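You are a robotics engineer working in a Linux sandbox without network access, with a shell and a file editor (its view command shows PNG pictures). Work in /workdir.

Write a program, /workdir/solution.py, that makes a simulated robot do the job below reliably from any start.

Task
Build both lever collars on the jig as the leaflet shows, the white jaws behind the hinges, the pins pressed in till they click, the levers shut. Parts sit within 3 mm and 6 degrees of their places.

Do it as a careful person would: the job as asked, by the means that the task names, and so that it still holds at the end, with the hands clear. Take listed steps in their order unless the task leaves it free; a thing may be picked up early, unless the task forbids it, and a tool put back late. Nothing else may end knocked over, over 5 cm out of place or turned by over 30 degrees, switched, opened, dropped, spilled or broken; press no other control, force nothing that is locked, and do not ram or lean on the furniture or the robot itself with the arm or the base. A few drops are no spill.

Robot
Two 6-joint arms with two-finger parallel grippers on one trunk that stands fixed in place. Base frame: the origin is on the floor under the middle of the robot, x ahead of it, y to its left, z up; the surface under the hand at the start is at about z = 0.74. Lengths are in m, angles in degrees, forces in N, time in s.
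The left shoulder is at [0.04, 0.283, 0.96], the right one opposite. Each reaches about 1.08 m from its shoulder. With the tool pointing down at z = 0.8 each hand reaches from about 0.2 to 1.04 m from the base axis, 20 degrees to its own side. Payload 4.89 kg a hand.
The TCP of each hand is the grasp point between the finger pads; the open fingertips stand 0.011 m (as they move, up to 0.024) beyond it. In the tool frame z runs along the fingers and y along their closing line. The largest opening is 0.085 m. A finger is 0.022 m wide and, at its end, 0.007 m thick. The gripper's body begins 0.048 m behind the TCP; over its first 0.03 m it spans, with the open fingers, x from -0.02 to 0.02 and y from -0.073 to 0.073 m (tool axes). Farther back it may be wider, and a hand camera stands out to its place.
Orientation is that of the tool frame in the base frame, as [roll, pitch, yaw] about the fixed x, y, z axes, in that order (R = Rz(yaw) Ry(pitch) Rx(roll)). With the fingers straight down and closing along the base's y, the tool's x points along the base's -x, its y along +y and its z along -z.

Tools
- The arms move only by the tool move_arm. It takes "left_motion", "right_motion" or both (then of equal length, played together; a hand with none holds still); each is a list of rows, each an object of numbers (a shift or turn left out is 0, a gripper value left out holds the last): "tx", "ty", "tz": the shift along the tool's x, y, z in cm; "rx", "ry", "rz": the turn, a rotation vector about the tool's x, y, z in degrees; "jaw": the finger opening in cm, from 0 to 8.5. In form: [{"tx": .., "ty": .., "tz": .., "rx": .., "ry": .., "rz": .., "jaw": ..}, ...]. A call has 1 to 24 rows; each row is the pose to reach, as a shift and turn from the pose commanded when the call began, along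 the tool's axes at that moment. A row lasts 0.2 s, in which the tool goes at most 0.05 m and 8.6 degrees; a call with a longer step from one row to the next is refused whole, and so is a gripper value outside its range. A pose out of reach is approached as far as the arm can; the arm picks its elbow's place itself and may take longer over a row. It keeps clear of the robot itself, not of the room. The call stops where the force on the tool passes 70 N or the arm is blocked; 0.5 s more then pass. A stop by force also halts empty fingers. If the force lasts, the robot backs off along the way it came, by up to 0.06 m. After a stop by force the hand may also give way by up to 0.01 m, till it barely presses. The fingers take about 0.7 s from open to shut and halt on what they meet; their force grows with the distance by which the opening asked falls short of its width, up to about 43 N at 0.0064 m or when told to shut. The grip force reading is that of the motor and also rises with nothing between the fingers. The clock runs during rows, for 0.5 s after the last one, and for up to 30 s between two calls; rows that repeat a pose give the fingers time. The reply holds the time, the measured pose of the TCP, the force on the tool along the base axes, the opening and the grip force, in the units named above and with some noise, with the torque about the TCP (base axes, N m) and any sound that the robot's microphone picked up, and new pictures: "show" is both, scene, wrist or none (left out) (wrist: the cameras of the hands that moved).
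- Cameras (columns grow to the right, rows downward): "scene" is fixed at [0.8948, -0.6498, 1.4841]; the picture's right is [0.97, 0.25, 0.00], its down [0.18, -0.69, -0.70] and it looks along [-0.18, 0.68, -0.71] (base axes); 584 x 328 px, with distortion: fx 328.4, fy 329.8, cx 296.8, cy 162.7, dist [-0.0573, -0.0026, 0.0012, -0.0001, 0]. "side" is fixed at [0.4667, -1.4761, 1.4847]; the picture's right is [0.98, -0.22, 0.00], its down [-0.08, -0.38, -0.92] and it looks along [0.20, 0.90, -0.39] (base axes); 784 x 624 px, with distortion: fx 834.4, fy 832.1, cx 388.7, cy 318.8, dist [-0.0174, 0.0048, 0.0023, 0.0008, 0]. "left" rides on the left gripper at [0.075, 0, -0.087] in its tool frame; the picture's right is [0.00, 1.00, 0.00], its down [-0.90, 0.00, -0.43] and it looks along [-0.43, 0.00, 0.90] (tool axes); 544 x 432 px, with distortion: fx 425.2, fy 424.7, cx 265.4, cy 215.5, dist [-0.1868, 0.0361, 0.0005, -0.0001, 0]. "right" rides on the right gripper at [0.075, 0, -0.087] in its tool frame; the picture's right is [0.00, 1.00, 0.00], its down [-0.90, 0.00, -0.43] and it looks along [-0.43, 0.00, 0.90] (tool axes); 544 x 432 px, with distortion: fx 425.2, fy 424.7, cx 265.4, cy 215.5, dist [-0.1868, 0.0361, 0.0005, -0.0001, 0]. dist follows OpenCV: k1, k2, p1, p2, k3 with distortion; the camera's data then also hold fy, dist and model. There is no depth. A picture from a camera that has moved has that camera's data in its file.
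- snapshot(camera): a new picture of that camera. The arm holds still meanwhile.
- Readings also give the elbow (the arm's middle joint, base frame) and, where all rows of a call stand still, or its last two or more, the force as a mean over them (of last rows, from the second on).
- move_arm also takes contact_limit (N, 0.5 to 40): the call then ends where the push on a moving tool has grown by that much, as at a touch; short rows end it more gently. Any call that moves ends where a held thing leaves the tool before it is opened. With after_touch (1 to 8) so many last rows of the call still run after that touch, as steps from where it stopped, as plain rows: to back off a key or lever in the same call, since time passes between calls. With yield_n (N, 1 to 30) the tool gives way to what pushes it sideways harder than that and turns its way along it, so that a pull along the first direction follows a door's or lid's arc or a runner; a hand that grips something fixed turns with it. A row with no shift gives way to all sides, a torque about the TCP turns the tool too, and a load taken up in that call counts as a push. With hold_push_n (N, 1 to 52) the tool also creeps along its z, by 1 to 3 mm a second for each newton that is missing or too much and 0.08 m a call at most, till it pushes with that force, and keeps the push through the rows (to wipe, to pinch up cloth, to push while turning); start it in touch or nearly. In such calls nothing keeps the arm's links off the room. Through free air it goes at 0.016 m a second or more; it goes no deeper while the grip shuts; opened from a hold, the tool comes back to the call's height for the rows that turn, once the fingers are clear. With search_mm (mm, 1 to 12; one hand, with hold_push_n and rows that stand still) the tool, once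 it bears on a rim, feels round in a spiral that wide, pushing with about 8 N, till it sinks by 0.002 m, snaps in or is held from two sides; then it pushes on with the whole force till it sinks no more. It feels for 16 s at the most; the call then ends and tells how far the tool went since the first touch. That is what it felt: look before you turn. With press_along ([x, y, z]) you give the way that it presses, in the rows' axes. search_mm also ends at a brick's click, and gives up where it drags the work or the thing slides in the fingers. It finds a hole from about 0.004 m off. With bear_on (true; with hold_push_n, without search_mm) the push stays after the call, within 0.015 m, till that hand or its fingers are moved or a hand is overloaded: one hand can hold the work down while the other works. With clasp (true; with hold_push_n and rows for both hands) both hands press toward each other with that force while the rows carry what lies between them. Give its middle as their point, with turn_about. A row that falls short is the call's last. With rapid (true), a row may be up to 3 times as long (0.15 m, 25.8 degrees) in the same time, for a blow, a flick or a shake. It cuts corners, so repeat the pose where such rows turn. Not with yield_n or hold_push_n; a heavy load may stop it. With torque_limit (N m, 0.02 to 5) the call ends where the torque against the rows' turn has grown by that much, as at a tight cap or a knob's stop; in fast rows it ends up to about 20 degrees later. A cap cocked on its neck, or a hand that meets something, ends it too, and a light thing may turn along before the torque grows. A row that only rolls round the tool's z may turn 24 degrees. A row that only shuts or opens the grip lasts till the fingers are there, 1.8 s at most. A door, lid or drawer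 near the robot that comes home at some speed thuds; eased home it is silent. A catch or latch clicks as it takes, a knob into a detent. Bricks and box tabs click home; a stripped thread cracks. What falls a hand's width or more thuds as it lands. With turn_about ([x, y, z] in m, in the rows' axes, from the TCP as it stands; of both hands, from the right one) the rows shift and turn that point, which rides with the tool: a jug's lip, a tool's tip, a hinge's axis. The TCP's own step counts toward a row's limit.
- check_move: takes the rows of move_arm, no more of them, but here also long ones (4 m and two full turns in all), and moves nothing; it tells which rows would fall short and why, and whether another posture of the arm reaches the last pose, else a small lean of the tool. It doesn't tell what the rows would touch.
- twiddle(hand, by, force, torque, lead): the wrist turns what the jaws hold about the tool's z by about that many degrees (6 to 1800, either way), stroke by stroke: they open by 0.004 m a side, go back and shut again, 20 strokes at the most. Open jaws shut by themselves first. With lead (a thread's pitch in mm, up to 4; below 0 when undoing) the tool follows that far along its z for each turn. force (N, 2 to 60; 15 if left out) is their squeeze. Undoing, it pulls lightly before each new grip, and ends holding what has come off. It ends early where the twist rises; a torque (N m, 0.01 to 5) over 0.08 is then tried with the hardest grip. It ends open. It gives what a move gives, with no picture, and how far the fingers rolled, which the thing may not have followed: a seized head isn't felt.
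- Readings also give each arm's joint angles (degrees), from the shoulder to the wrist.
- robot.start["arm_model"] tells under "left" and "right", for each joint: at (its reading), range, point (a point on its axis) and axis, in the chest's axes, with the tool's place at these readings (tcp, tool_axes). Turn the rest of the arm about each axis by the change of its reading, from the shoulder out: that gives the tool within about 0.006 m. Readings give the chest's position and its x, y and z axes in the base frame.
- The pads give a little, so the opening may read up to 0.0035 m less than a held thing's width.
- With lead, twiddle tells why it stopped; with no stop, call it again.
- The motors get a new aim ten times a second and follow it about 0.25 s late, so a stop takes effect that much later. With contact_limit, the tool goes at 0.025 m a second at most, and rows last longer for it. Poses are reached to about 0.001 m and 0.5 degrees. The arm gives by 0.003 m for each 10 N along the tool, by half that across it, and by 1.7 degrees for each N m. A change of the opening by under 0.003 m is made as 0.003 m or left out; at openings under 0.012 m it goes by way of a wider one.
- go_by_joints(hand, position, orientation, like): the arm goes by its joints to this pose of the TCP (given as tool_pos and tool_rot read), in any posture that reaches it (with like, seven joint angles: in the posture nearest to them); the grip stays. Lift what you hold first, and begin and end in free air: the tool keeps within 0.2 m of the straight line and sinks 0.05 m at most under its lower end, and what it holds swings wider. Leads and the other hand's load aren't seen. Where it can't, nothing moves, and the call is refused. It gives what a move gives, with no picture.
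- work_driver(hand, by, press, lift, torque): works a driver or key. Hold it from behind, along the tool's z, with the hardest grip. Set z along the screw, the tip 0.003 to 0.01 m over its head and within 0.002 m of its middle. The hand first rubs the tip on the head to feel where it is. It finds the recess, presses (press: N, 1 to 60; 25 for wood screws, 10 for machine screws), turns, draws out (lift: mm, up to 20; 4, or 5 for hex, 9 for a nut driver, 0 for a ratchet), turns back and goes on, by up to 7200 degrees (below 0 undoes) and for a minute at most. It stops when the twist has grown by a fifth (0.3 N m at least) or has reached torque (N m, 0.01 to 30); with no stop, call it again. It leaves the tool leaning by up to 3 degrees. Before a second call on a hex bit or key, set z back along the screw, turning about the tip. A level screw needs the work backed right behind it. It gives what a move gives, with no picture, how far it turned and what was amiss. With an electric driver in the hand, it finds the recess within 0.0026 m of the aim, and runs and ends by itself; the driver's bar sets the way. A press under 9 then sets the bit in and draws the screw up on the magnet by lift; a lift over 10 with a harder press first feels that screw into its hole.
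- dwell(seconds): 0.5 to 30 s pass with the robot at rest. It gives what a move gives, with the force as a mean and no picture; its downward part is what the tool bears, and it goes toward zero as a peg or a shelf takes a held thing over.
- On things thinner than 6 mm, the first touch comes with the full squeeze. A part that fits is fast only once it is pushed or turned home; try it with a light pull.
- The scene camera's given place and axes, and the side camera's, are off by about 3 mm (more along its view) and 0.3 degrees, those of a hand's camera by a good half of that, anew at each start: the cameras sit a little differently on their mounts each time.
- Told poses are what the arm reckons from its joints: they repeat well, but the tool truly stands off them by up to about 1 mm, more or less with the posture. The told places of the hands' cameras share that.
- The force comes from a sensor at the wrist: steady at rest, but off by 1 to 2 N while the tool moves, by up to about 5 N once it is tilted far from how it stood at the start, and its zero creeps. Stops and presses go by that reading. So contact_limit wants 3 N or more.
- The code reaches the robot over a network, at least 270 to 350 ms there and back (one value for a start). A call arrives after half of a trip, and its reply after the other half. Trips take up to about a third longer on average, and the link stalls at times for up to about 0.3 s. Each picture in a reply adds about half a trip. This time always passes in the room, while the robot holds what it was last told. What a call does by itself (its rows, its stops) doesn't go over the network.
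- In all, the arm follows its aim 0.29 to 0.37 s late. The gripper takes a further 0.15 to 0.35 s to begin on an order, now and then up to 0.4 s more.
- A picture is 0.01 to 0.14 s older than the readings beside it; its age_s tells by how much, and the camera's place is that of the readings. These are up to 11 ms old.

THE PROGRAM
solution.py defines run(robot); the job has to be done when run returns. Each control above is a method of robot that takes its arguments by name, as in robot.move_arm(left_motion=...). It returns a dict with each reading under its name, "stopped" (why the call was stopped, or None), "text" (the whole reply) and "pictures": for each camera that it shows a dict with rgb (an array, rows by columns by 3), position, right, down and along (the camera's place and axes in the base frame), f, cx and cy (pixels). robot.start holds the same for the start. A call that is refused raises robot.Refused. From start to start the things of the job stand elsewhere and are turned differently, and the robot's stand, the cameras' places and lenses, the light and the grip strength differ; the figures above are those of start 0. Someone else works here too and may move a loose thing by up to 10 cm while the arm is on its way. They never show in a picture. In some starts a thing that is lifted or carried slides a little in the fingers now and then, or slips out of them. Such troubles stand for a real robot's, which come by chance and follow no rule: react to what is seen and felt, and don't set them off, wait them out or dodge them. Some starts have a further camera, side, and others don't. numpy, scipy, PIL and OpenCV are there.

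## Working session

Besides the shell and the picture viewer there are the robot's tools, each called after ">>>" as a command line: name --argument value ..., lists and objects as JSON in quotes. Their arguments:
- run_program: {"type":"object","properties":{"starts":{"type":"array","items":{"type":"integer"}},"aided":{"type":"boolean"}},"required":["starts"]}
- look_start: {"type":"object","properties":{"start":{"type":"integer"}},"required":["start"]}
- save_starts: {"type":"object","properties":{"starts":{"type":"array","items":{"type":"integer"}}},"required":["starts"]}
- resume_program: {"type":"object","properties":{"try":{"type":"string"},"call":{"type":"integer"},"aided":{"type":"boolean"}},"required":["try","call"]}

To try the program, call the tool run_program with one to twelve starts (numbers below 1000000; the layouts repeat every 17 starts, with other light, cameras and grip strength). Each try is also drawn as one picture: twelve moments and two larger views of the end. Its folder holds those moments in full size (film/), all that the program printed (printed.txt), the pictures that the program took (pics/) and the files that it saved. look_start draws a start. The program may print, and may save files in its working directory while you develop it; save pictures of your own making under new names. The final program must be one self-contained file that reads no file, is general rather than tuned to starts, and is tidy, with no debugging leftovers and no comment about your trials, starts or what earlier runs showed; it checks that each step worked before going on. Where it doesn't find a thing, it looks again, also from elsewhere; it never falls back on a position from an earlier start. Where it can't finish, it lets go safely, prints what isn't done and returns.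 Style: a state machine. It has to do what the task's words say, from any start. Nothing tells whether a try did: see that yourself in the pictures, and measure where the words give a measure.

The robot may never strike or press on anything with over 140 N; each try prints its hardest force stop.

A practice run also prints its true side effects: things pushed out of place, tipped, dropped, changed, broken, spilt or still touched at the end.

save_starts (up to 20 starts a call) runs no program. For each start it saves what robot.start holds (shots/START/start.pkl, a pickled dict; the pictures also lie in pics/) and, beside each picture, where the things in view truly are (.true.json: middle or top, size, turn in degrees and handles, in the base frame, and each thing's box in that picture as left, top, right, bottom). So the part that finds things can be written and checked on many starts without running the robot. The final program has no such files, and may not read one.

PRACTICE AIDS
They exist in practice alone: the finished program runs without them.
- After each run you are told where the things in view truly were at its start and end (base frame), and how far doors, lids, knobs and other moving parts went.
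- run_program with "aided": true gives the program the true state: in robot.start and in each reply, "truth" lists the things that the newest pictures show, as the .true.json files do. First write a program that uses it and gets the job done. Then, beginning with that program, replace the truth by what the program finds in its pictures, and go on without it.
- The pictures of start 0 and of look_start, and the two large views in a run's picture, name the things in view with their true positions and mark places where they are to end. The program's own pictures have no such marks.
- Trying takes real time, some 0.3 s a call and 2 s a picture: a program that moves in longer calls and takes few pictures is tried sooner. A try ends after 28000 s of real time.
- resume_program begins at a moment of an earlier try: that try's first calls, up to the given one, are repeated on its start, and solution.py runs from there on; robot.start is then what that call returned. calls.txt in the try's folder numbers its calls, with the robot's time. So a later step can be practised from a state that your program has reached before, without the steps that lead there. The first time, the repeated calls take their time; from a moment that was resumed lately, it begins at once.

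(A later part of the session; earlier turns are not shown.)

View /workdir/start0/pics/000_scene.png

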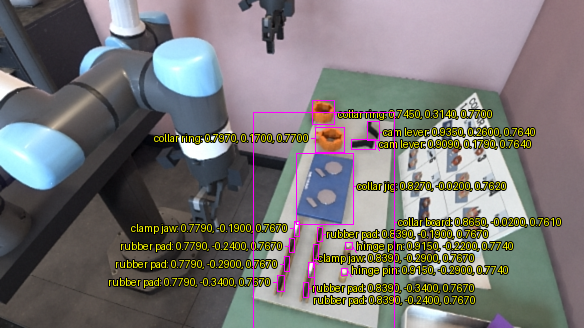

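```bash
cd /workdir && sed -n 1,135p runs/013_start2/log.txt | cut -c1-190
```

```text
[0] > find_jig t0
[6] > survey t13
[13]   calibrate [ 1.9 -1.3 -4.8  0.2 -0.1  0.2] [676.6 -70.1 765. ] y-0.2 t0.0 0.64 T:[-0.4 -0.1 -1.5] yaw 89.8 tilt 0/0
[26]   calibrate [ 0.4 -0.1 -2.2  0.1  0.1 -0.1] [676.8 -69.5 765.1] y0.0 t0.0 0.68 T:[-0.2  0.5 -1.4] yaw 90.0 tilt 0/0
[34]     sight board b0.56 e0.66 c0.92 n1314 d[ 0.3 -1.2 -0.1  0. ] T:[ 0.1 -0.7 -1.2] yaw 90.1 tilt 0/0
[34]   search ring at [723.2 219.3 768.8] cpu 10.8 b0.86 [652.5 158.4 751.7] y14.5 t0.1 T:[-0.3  0.5 -0.4] yaw 0.5 tilt 0/0
[34]   search ring at [723.2 219.3 768.8] cpu 9.8 b0.75 [596.1 274.4 751.8] y85.1 t0.3 T:[-1.1  0.8 -0.2] yaw 0.1 tilt 0/0
[34]   search lever at [699.9 243.8 763.3] cpu 15.0 b0.80 [772.8 284.8 751.2] y142.6 t0.0 T:[-0.4  1.3 -0.4] yaw -0.4 tilt 0/0
[34]   search lever at [699.9 243.8 763.3] cpu 10.7 b0.75 [769.   81.4 751.2] y-63.8 t0.0 T:[-0.5  0.5 -0.4] yaw 0.2 tilt 0/0
[34]   mounts [ 0.4 -0.1 -2.2  0.1  0.1 -0.1] [ 1.9 -1.3 -4.8  0.2 -0.1  0.2]
[34]    jig True [676.8 -69.5 765.1] y0.0 t0.0
[34]    board True [715.1 -70.7 751.1] y0.1 t0.1
[34]    jaw True [ 628.4 -239.3  751.5] y-0.3 t0.1
[34]    pad True [ 628.5 -289.5  751.4] y0.3 t0.1
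[34]    pad True [ 628.4 -340.2  751.4] y-0.3 t0.1
[34]    pad True [ 628.3 -390.5  751.4] y-0.1 t0.1
[34]    pad True [ 688.6 -239.2  751.3] y-0.4 t0.1
[34]    pad True [ 688.6 -290.2  751.2] y0.2 t0.1
[34]    jaw True [ 688.5 -340.6  751.4] y-0.2 t0.1
[34]    pad True [ 688.5 -391.   751.3] y0.6 t0.1
[34]    pin True [ 764.3 -271.2  751.3] y0.1 t0.1
[34]    pin True [ 764.9 -340.6  751. ] y0.1 t0.1
[34]    ring True [652.5 158.4 751.7] y14.5 t0.1
[34]    ring True [596.1 274.4 751.8] y85.1 t0.3
[34]    lever True [772.8 284.8 751.2] y142.6 t0.0
[34]    lever True [769.   81.4 751.2] y-63.8 t0.0
[34] > locate t90
[34] ## step: ring 1
[34] > plan t90
[34]   leg left cost 0.0 grip 2 part [652.5 158.4 751.7] y14.5 t0.1 lean 0 roll 71 via None cpu 0.1
[34] > approach t90
[36]     sight ring b0.77 e0.87 c0.94 n711 d[ 0.2 -0.3  0.4  0. ] T:[0.  0.3 0.1] yaw 0.6 tilt 0/0
[36] > pick t123
[40] > insert t132
[45]     sight jig b0.81 e0.89 c0.95 n215 d[ 0.4 -0.2  0.9  0.1] T:[ 0.1  0.3 -0.4] yaw 90.1 tilt 0/0
[45]     sight ring* b0.71 e0.80 c0.94 n824 d[-0.3 -0.1  0.5  0.1] T:[-0.1  0.1  0.5] yaw 0.1 tilt 0/0
[45]     sight ring* b0.27 e0.32 c0.92 n833 d[-0.3 -0.2 -4.4 -0.2] T:[-0.   0.1 -4.4] yaw -0.2 tilt 0/0
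[45]     sight ring* b0.19 e0.24 c0.89 n863 d[-0.   0.1 -8.2 -0.2] T:[ 0.   0.1 -8.3] yaw -0.2 tilt 1/0
[45]     sight ring* b0.19 e0.24 c0.89 n863 d[-0.5 -0.4 -9.1 -0.2] T:[-0.1  0.1 -9. ] yaw -0.2 tilt 1/0
[47]     feel True err [-0.2 -0.2  0.5 -0.2  0.1  0. ] F[ 0.1 -0.8  0.8]
[49] > check t150
[51]     sight jig b0.63 e0.88 c0.84 n291 d[ 0.1  0.5 -0.8  0. ] T:[ 0.3  0.9 -1.2] yaw 90.1 tilt 0/0
[51]     sight ring b0.77 e0.82 c0.97 n692 d[-0.   0.3 -0.3 -0.1] T:[-0.3  0.8  0.2] yaw 0.1 tilt 0/0
[51]   measure ring 1: True err [-0.1  0.   1.  -0.2 -0.  -0.1]
[51] ## step: ring 2
[51] > plan t153
[51]   leg left cost 0.0 grip 0 part [596.1 274.4 751.8] y85.1 t0.3 lean 0 roll -139 via None cpu 0.1
[51] > approach t153
[53]     sight ring b0.83 e0.87 c0.98 n741 d[ 0.5 -0.1  0.5 -0. ] T:[-0.6  0.7  0.2] yaw 0.1 tilt 0/0
[53] > pick t157
[57] > insert t166
[61]     sight jig b0.12 e0.85 c0.38 n175 d[-0.4  0.1 -0.2 -0.1] T:[-0.1  1.  -1.4] yaw 90.0 tilt 0/0
[61] ## trouble: the jig is not where it was
[61] > recover t174
[61] > set_down t174
[65]     sight ring* b0.79 e0.84 c0.97 n939 d[ 0.1  0.1  0.3 -0. ] T:[-0.6  0.8  0.1] yaw -0.1 tilt 0/0
[65]     sight ring* b0.79 e0.84 c0.97 n938 d[ 0.1  0.   0.3 -0. ] T:[-0.6  0.8  0.1] yaw -0.1 tilt 0/0
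[65]     sight ring* b0.19 e0.24 c0.89 n938 d[ 0.3  0.3 -4.3 -0.1] T:[-0.4  0.9 -4.5] yaw -0.1 tilt 1/0
[65]     sight ring* b0.12 e0.17 c0.86 n943 d[ 0.1 -0.  -9.1 -0.3] T:[-0.4  0.8 -9.4] yaw -0.3 tilt 0/0
[67]     feel True err [  88.  -394.2  -12.4   -0.2   -0.3  -95.3] F[ 0.2 -0.5  0.1]
[71]     sight ring b0.81 e0.86 c0.97 n762 d[-0.  -0.4 -0.3  0.5] T:[0.2 0.9 0.4] yaw 0.3 tilt 0/0
[71] > locate t192
[75] ## step: ring 2
[75] > plan t203
[75]   leg left cost 0.0 grip 0 part [596.5 274.5 752.4] y85.3 t0.2 lean 0 roll -138 via None cpu 0.1
[75] > approach t203
[77]     sight ring b0.81 e0.87 c0.96 n744 d[ 0.1 -0.  -0.1 -0. ] T:[0.3 0.9 0.3] yaw 0.3 tilt 0/0
[77] > pick t210
[81] > insert t218
[85]     sight jig b0.14 e0.96 c0.38 n175 d[-0.6 -0.4 -0.6 -0.1] T:[ 0.1  0.8 -1.5] yaw 90.0 tilt 0/0
[85] ## trouble: the jig is not where it was
[85] > recover t227
[85] > set_down t227
[90]     sight ring* b0.78 e0.85 c0.96 n940 d[-0.2 -0.1  0.4  0.1] T:[0.3 0.4 0.4] yaw 0.0 tilt 0/0
[90]     sight ring* b0.20 e0.25 c0.89 n942 d[-0.1  0.1 -4.3  0.2] T:[ 0.3  0.5 -4.2] yaw 0.0 tilt 0/0
[90]     sight ring* b0.13 e0.18 c0.86 n943 d[-0.4 -0.2 -9.  -0. ] T:[ 0.3  0.5 -9. ] yaw -0.2 tilt 1/0
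[90]     sight ring* b0.13 e0.17 c0.86 n938 d[-0.5 -0.3 -9.3 -0.1] T:[ 0.3  0.4 -9.3] yaw -0.2 tilt 1/0
[92]     feel True err [  88.8 -393.5  -13.    -0.2   -0.1  -94.7] F[ 0.4 -0.7  0.9]
[96]     sight ring b0.82 e0.86 c0.98 n765 d[-0.1 -0.1 -0.3 -0. ] T:[-0.1  0.9  0.2] yaw 0.4 tilt 0/0
[96] > locate t246
[100] ## step: ring 2
[100] > plan t256
[100]   leg left cost 0.1 grip 1 part [596.2 274.5 752.3] y85.4 t0.1 lean 0 roll -93 via None cpu 0.1
[100] > approach t256
[102]     sight ring b0.81 e0.88 c0.96 n709 d[0.1 0.2 0.2 0. ] T:[0.  1.  0.4] yaw 0.4 tilt 0/0
[102] > pick t261
[106] > insert t270
[110]     sight jig b0.44 e0.73 c0.77 n336 d[-0.7 -0.2  0.5 -0.1] T:[-0.3  0.8 -0.5] yaw 90.1 tilt 0/0
[110]     sight ring* b0.86 e0.88 c0.99 n916 d[-0.  -0.1  0.5  0. ] T:[-0.5  0.   0.2] yaw 0.2 tilt 0/0
[110]     sight ring* b0.87 e0.88 c0.99 n913 d[-0.  -0.1  0.5  0. ] T:[-0.5  0.   0.2] yaw 0.2 tilt 0/0
[110]     sight ring* b0.27 e0.30 c0.96 n914 d[ 1.4 -0.3 -6.9  0.5] T:[-0.  -0.2 -7.7] yaw 0.6 tilt 3/0
[110]     sight ring* b0.22 e0.27 c0.91 n913 d[ -0.3  -0.2 -11.    0.4] T:[ -0.4  -0.2 -11.2] yaw 0.5 tilt 1/0
[112]     feel True err [-0.7  0.1  0.3 -0.1 -0.2  0.1] F[ 0.5 -0.3  0.6]
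[114] > check t286
[116]     sight jig b0.42 e0.83 c0.71 n384 d[ 0.5 -0.3 -0.9 -0.2] T:[ 0.2  0.5 -1.4] yaw 89.9 tilt 0/0
[116]     sight ring b0.80 e0.86 c0.97 n689 d[-0.2  0.1 -0.1 -0. ] T:[-0.1  0.7  0.1] yaw 0.1 tilt 0/0
[116]   measure ring 2: True err [-0.2 -0.4  1.1 -0.1 -0.2  0.3]
[116] ## step: jaw in ring 1
[116] > plan t289
[116]   leg right cost 1.1 grip 0 part [ 628.4 -239.3  751.5] y-0.3 t0.1 lean 0 roll -95 via None cpu 0.2
[116] > approach t289
[119]     sight jaw b0.56 e0.69 c0.90 n50 d[ 0.6 -0.4  0.  -0.1] T:[0.1 0.3 0. ] yaw -0.4 tilt 0/0
[119]     sight jaw b0.44 e0.55 c0.90 n50 d[  0.6   0.7   0.  179.7] T:[0.1 1.4 0. ] yaw 179.5 tilt 0/0
[119] > pick t298
[123] > insert t306
[128]     sight jig b0.23 e0.90 c0.50 n198 d[-0.4 -0.5  0.  -0.1] T:[-0.2  0.  -1.4] yaw 89.8 tilt 0/0
[128]     sight ring b0.66 e0.72 c0.96 n474 d[-0.4 -0.7  0.3  0.1] T:[-0.4 -0.3  0.5] yaw -0.1 tilt 0/0
[128]     sight jaw* b0.78 e0.78 c1.00 n53 d[-0.2 -0.3  0.2 -0.8] T:[-0.3  0.6  0.4] yaw -1.1 tilt 2/1
[128]     sight jaw* b0.75 e0.75 c1.00 n50 d[-0.1  1.1 -1.5 -1.2] T:[-0.3  0.5 -1.4] yaw -1.6 tilt 3/1
[128]     sight jaw* b0.58 e0.68 c0.93 n48 d[-0.1  0.5 -7.4 -1.3] T:[-0.4  0.1 -7.3] yaw -1.6 tilt 3/1
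[128]     sight jaw* b0.51 e0.61 c0.92 n41 d[-0.2  0.9 -8.3 -0.5] T:[-0.6  0.4 -8.2] yaw -0.9 tilt 3/1
[130]     feel False err [-0.4 -0.5 17.  -0.3  0.1 -0.1] F[1.2 1.2 0.3]
[131] > check t324
[133]     sight jig b0.21 e0.81 c0.51 n207 d[-0.3 -0.5 -0.3 -0.1] T:[-0.1 -0.1 -1.6] yaw 89.7 tilt 0/0
[133]     sight ring b0.68 e0.77 c0.94 n506 d[ 0.2  0.1 -0.5  0.1] T:[-0.3 -0.2 -0. ] yaw -0.1 tilt 0/0
[133]     sight jaw b0.71 e0.72 c0.99 n46 d[  0.4  -0.5 -17.6  -1.1] T:[-0.5 -0.3  0.5] yaw 2.7 tilt 1/0
[133]     sight jaw b0.33 e0.48 c0.83 n48 d[ -0.4  -0.8 -13.6   1.1] T:[-1.3 -0.6  4.5] yaw 4.9 tilt 1/0
[133]     sight jaw b0.20 e0.37 c0.73 n59 d[ 0.4 -0.3 -4.9 -0.3] T:[-0.5 -0.1 13.2] yaw 3.5 tilt 0/0
[133]     sight jaw b0.15 e0.39 c0.61 n63 d[-0.2 -0.2  2.   1. ] T:[-1.   0.1 20.1] yaw 4.8 tilt 1/0
[133]   measure jaw in ring 1: True err [-0.7  0.1 -0.1 -0.2 -0.6 -1.2]
[133] ## step: jaw in ring 2
[133] > plan t327
[133]   leg right cost 0.6 grip 0 part [ 688.5 -340.6  751.4] y-0.2 t0.1 lean 0 roll -85 via None cpu 0.1
[133] > approach t327
[136]     sight jaw b0.57 e0.71 c0.89 n50 d[ 0.5  0.9  0.  -0.7] T:[-0.   0.3 -0.1] yaw -0.9 tilt 0/0
[136]     sight jaw b0.48 e0.59 c0.90 n50 d[  0.5   1.8   0.1 179. ] T:[ 0.   1.2 -0.1] yaw 178.8 tilt 0/0
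[136] > pick t336
[140] > insert t344
[145]     sight jig b0.54 e0.73 c0.86 n327 d[ 0.1 -0.7  0.3 -0.1] T:[ 0.3 -0.3 -1.1] yaw 89.8 tilt 0/0
[145]     sight ring b0.66 e0.75 c0.94 n470 d[-0.2 -0.   0.1 -0.1] T:[-0.3  0.   0.5] yaw -0.1 tilt 0/0
[145]     sight jaw* b0.72 e0.77 c0.97 n49 d[ 0.1 -0.5 -0.7 -1. ] T:[-0.3  0.2  0.2] yaw -1.0 tilt 2/0
[145]     sight jaw* b0.71 e0.73 c0.99 n52 d[ 0.  -0.2 -1.1 -0.7] T:[-0.1  0.4 -0.2] yaw -0.7 tilt 2/0
[145]     sight jaw* b0.47 e0.53 c0.94 n50 d[ 0.1  0.4 -7.6 -1.1] T:[-0.2  0.  -6.8] yaw -1.1 tilt 3/0
[145]     sight jaw* b0.39 e0.49 c0.89 n47 d[ -0.1   0.  -11.3  -0.8] T:[ -0.3   0.  -10.5] yaw -0.8 tilt 1/0
[147]     feel False err [ 0.   0.1 16.8  0.   0.1 -0. ] F[-0.3  0.7 -0.2]
```

View /workdir/runs/013_start2/film.png

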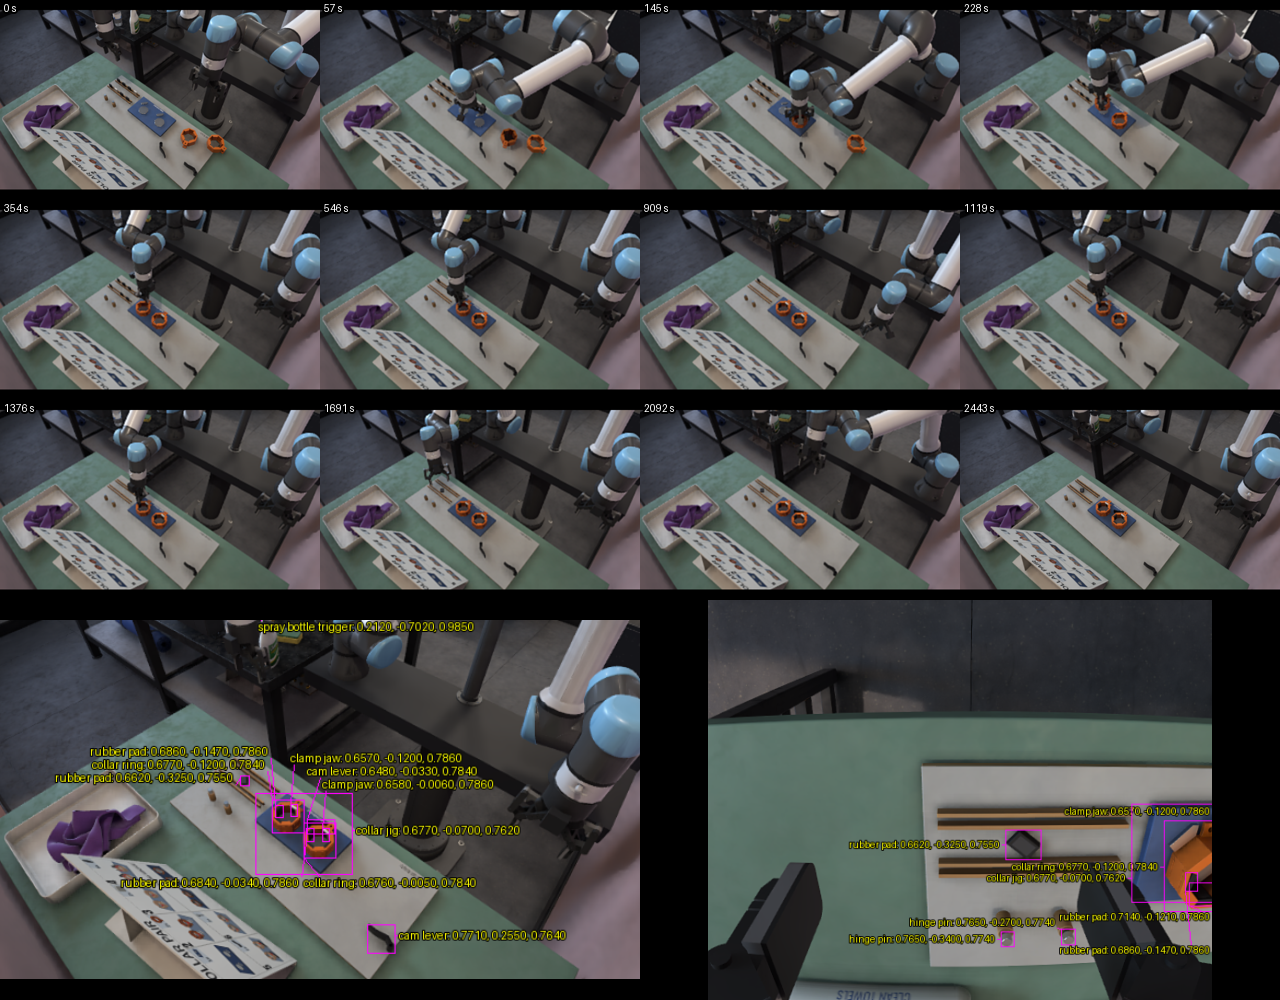

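```bash
cd /workdir && n=$(grep -n "step: lever" runs/013_start2/log.txt | head -1 | cut -d: -f1); sed -n "$n,\$p" runs/013_start2/log.txt | cut -c1-170 | head -70; grep -E "^\[(52[0-4]|71[0-5])\]" runs/013_start2/trace.txt | cut -c1-230
```

```text
[814] ## step: lever of ring 1
[814] > plan t1944
[814]   leg left cost 3.1 grip 0 part [769.   81.4 751.2] y-63.8 t0.0 lean 10 roll 69 via None cpu 0.2
[814] > approach t1944
[817]     sight lever b0.36 e0.69 c0.72 n148 d[ 0.1  0.1  0.1 -0. ] T:[-0.3  0.6 -0.2] yaw 0.2 tilt 0/0
[817] > pick t1959
[821] > slide_in t1967
[826]     sight jig b0.00 e0.61 c0.07 n140 d[-0.   0.9  0.8  0.2] T:[ 0.2  0.6 -1.3] yaw 90.1 tilt 1/0
[826]     sight ring b0.49 e0.53 c0.96 n321 d[-0.7  0.3  0.9  0.3] T:[0.4 0.  0.1] yaw 0.3 tilt 1/0
[826]     sight lever* b0.58 e0.76 c0.87 n221 d[-1.2 -0.1  0.7 -0.3] T:[-0.1  0.5  0.5] yaw -0.4 tilt 4/1
[826]     sight lever* b0.58 e0.76 c0.87 n222 d[-1.2 -0.   0.7 -0.3] T:[-0.1  0.5  0.4] yaw -0.4 tilt 4/1
[826]     sight lever* b0.57 e0.76 c0.87 n223 d[-1.2 -0.1  0.6 -0.3] T:[-0.1  0.5  0.4] yaw -0.4 tilt 4/1
[826]     sight lever* b0.40 e0.57 c0.84 n205 d[ 0.1  0.2  1.5 -0. ] T:[0.6 0.6 0.7] yaw -0.1 tilt 1/1
[828]     feel True err [ -0.1  19.3  -0.2  -0.5  -0.  -38.1] F[ 0.6 -0.7 -0.2]
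[830]     feel False err [  0.4   0.4   0.2   0.6  -0.  -12. ] F[-0.2 -1.2  0.1]
[831]     sight jig b0.20 e0.70 c0.54 n166 d[0.2 0.8 1.1 0.4] T:[ 0.3  0.5 -1. ] yaw 90.3 tilt 1/0
[831]     sight ring b0.64 e0.70 c0.95 n611 d[0.  0.1 0.7 0.1] T:[0.4 0.1 0.7] yaw 0.4 tilt 1/0
[831] > align t1991
[832] > check t1994
[834]     sight jig b0.28 e0.79 c0.60 n250 d[-0.   0.9  1.   0.3] T:[ 0.2  0.6 -1.1] yaw 90.1 tilt 1/0
[834]     sight ring b0.62 e0.76 c0.90 n476 d[-0.1  0.  -0.2  0. ] T:[0.3 0.1 0.5] yaw 0.4 tilt 1/0
[834]     sight lever b0.52 e0.59 c0.94 n122 d[ 1.2  0.7  0.  -1.1] T:[-0.4  1.4  0.4] yaw 0.2 tilt 0/0
[834]   measure lever of ring 1: True err [ -0.9  -0.3  -0.1   0.1   0.2 -13.2]
[834] ## step: lever of ring 2
[834] > plan t1998
[834]   leg left cost 4.6 grip 0 part [772.8 284.8 751.2] y142.6 t0.0 lean 0 roll -88 via None cpu 0.1
[834] > approach t1998
[837]     sight lever b0.62 e0.70 c0.94 n185 d[ 0.1 -0.6 -0.1  0.1] T:[-0.3  0.8 -0.4] yaw -0.3 tilt 0/0
[837] > pick t2003
[841] > slide_in t2012
[845]     sight jig out of view
[845]     sight ring out of view
[845] ## trouble: the ring is not where it was
[845] > recover t2021
[845] > set_down t2021
[849]     sight lever* b0.44 e0.63 c0.84 n258 d[0.1 0.9 1.2 0.1] T:[0.3 0.5 0.2] yaw -0.2 tilt 0/0
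[849]     sight lever* b0.45 e0.63 c0.84 n258 d[0.2 0.9 1.1 0.1] T:[0.3 0.5 0.1] yaw -0.3 tilt 0/0
[849]     sight lever* b0.45 e0.63 c0.84 n256 d[0.2 0.7 0.9 0. ] T:[ 0.3  0.4 -0. ] yaw -0.3 tilt 1/0
[849]     sight lever* b0.45 e0.63 c0.84 n257 d[0.2 0.7 0.8 0. ] T:[ 0.3  0.4 -0.1] yaw -0.3 tilt 1/0
[851]     feel True err [-131.8 -405.4  -16.2   -0.5    0.3  -36.9] F[ 0.5 -1.1  1.2]
[855]     sight lever b0.62 e0.72 c0.93 n185 d[ 0.9 -0.8 -1.3  0.1] T:[-0.6  0.3 -0.4] yaw -0.2 tilt 0/0
[855] > locate t2040
[859] ## trouble: the jig can't be seen
[859] > recover t2051
[860] > locate t2052
[864] ## trouble: the jig can't be seen
[864] > recover t2061
[865] > locate t2063
[869] ## trouble: the jig can't be seen
[869] > recover t2072
[870] > locate t2074
[874] ## trouble: the jig can't be seen
[874] > recover t2082
[875] > locate t2084
[879] ## trouble: the jig can't be seen
[879] > recover t2093
[880] > locate t2095
[884] ## trouble: the jig can't be seen
[884] > recover t2104
[885] > locate t2105
[889] ## trouble: the jig can't be seen
[889] > recover t2114
[890] > locate t2116
[894] ## trouble: the jig can't be seen
[894] > recover t2125
[895] > locate t2127
[899] ## trouble: the jig can't be seen
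[899] > recover t2136
[900] > locate t2138
[904] ## trouble: the jig can't be seen
[520] t1239.9 r1 p[ 628.9 -391.7  855.1] r[-179.4, 2.4, -90.5] F[0.5, 1.2, -0.6] w6.8   
[521] t1241.7 r4 p[ 628.9 -391.9  804.9] r[-179.5, 2.3, -90.5] F[0.3, 0.6, 0.2] w4.9   
[522] t1243.2 r1 p[ 629.  -391.9  806.3] r[-179.5, 2.3, -90.5] F[0.6, 0.8, 0.3] w0.0 {'show': 'wrist'} STOP stopped in row 1 (right hand): the held thing left the tool; the commanded pose  
[523] t1244.7 r1 p[ 629.2 -392.   810.4] r[-179.4, 2.3, -90.0] F[1.5, 0.8, 0.0] w0.0   
[524] t1245.9 r1 p[ 629.2 -392.   810.4] r[-179.5, 2.3, -90.0] F[1.3, 0.6, 0.1] w0.0   
[710] t1588.1 r1 p[ 679.2 -150.2  846.6] r[179.9, 12.1, 178.9] F[1.0, -0.1, -0.6] w6.8   
[711] t1589.9 r9 p[ 679.  -150.   843.4] r[179.9, 12.1, 178.9] F[1.2, 0.4, 0.2] w6.8 {'contact_limit': 5} STOP stopped in row 5 (right hand): the force on the tool changed by as much as was a 
[712] t1591.0 r1 p[ 678.8 -150.3  847.4] r[179.9, 12.8, 178.9] F[1.3, 0.2, -1.0] w6.8   
[713] t1592.5 r1 p[ 678.7 -149.9  856.8] r[179.9, 12.8, 178.9] F[0.8, 0.6, -1.5] w6.8   
[714] t1596.1 r15 p[ 638.7 -342.1  857. ] r[179.2, 10.5, -110.4] F[0.7, 1.0, -0.4] w0.0  STOP stopped in row 12 (right hand): the held thing left the tool; the commanded pose 
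[715] t1597.3 r1 p[ 638.7 -342.1  857. ] r[179.1, 10.5, -110.4] F[1.1, 1.0, -0.3] w0.0   
```

```bash
cd /workdir && cat dev/t10.py dev/layouts.py; python dev/layouts.py | cut -c1-260
```

```text
# presence score of pads in slots vs truth
import sys; sys.path.insert(0,'dev')
from replay import *
g=load(*SRC); globals().update(g)
np.set_printoptions(precision=2,suppress=True,linewidth=200)
run=sys.argv[1]; D=rundir(run); R=cached(D)
out={}
for n in list(numbering(D))[1::int(sys.argv[2])]:
    T=R[n][2].get('truth',[]); J=[t for t in T if t['name']=='collar jig']
    if not J or R[n][2].get(list(R[n][2]['pictures'])[0]+'_grip_width')<0.08: continue
    W=World(shift(*np.array(J[0]['centre'][:2])*1000,766)); v=view_at(g,run,n)
    for b in BOSSES:
        ring=Part(RING,W.jig.at@b)
        if not any(t['name']=='collar ring' and np.linalg.norm(np.array(t['centre'])*1000-ring.middle)<4 for t in T): continue
        W.parts.append(ring)
    for ring in W.parts:
        s=Sighting(RING,ring.at,[v],W.things(ring),(2,2,.4,.05,.05,4))
        if s.belief<0.4 or s.shown<0.8 or np.linalg.norm(v.at[:3,3]-ring.middle)>260: continue
        ring.at=s.at
        for k,sl in enumerate(SLOTS):
            kind=PAD if k else JAW; at=ring.at@sl
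            there=any(t['name'] in('rubber pad','clamp jaw') and np.linalg.norm(np.array(t['centre'])*1000-apply(at,kind.middle))<4 for t in T)
            sh,l=colours_on(Thing(kind.shape,at),v,W.things())
            out.setdefault((kind.name,there),[]).append(l.sum()/max(len(l),8))
for k,v in out.items(): print(k,len(v),np.percentile(v,(0,5,50,95,100)))
import json,glob,numpy as np
def layout(s):
    T={}
    for f in glob.glob(f'shots/{s}/pics/*.true.json'):
        tr=json.load(open(f)); tr=tr if isinstance(tr,list) else tr['things']
        for t in tr:
            if 'size' in t: T[(t['name'],tuple(t['centre']))]=t
    T=list(T.values())
    J=[t for t in T if t['name']=='collar jig']
    b=np.array(J[0]['centre'])*1000+(38,0,0) if J else np.array([t for t in T if t['name']=='collar board'][0]['centre'])*1000
    return b,T
if __name__=='__main__':
  np.set_printoptions(precision=0,suppress=True)
  for s in range(17):
    b,T=layout(s); o=[]
    for t in T:
        if t['name'] in('cam lever','hinge pin','rubber pad','clamp jaw') and t['tilt']>3:
            c=np.array(t['centre'])*1000
            o.append(f"{t['name'][-5:]} {(c-b)[:2]} z{t['foot_top_z']} y{t['yaw']:.0f} t{t['tilt']}")
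    print(s,b[:2],' | '.join(o))
0 [865. -20.] 
1 [815. -20.] lever [ 51. 372.] z[0.74, 0.781] y-42 t23
2 [715. -70.] 
3 [815. -70.] 
4 [765. -70.] e pin [  53. -217.] z[0.747, 0.766] y-33 t84
5 [865. -20.] 
6 [765. -20.] e pin [  60. -259.] z[0.747, 0.766] y6 t84
7 [815. -20.] lever [ 64. 393.] z[0.711, 0.79] y-64 t94 | e pin [  57. -219.] z[0.747, 0.766] y-79 t84
8 [765. -70.] 
9 [765. -70.] e pin [  46. -181.] z[0.747, 0.766] y-128 t84
10 [815. -20.] lever [ 47. 381.] z[0.719, 0.788] y84 t90 | e pin [  66. -270.] z[0.747, 0.766] y-52 t84
11 [765. -20.] e pin [  46. -253.] z[0.748, 0.766] y-173 t84
12 [ 815. -120.] e pin [  61. -283.] z[0.746, 0.768] y-32 t84
13 [815. -20.] lever [ 98. 353.] z[0.715, 0.79] y87 t90Traceback (most recent call last):
  File "/workdir/dev/layouts.py", line 15, in <module>
    b,T=layout(s); o=[]
        ~~~~~~^^^
  File "/workdir/dev/layouts.py", line 10, in layout
    b=np.array(J[0]['centre'])*1000+(38,0,0) if J else np.array([t for t in T if t['name']=='collar board'][0]['centre'])*1000
                                                                ~~~~~~~~~~~~~~~~~~~~~~~~~~~~~~~~~~~~~~~~~~~^^^
IndexError: list index out of range
```

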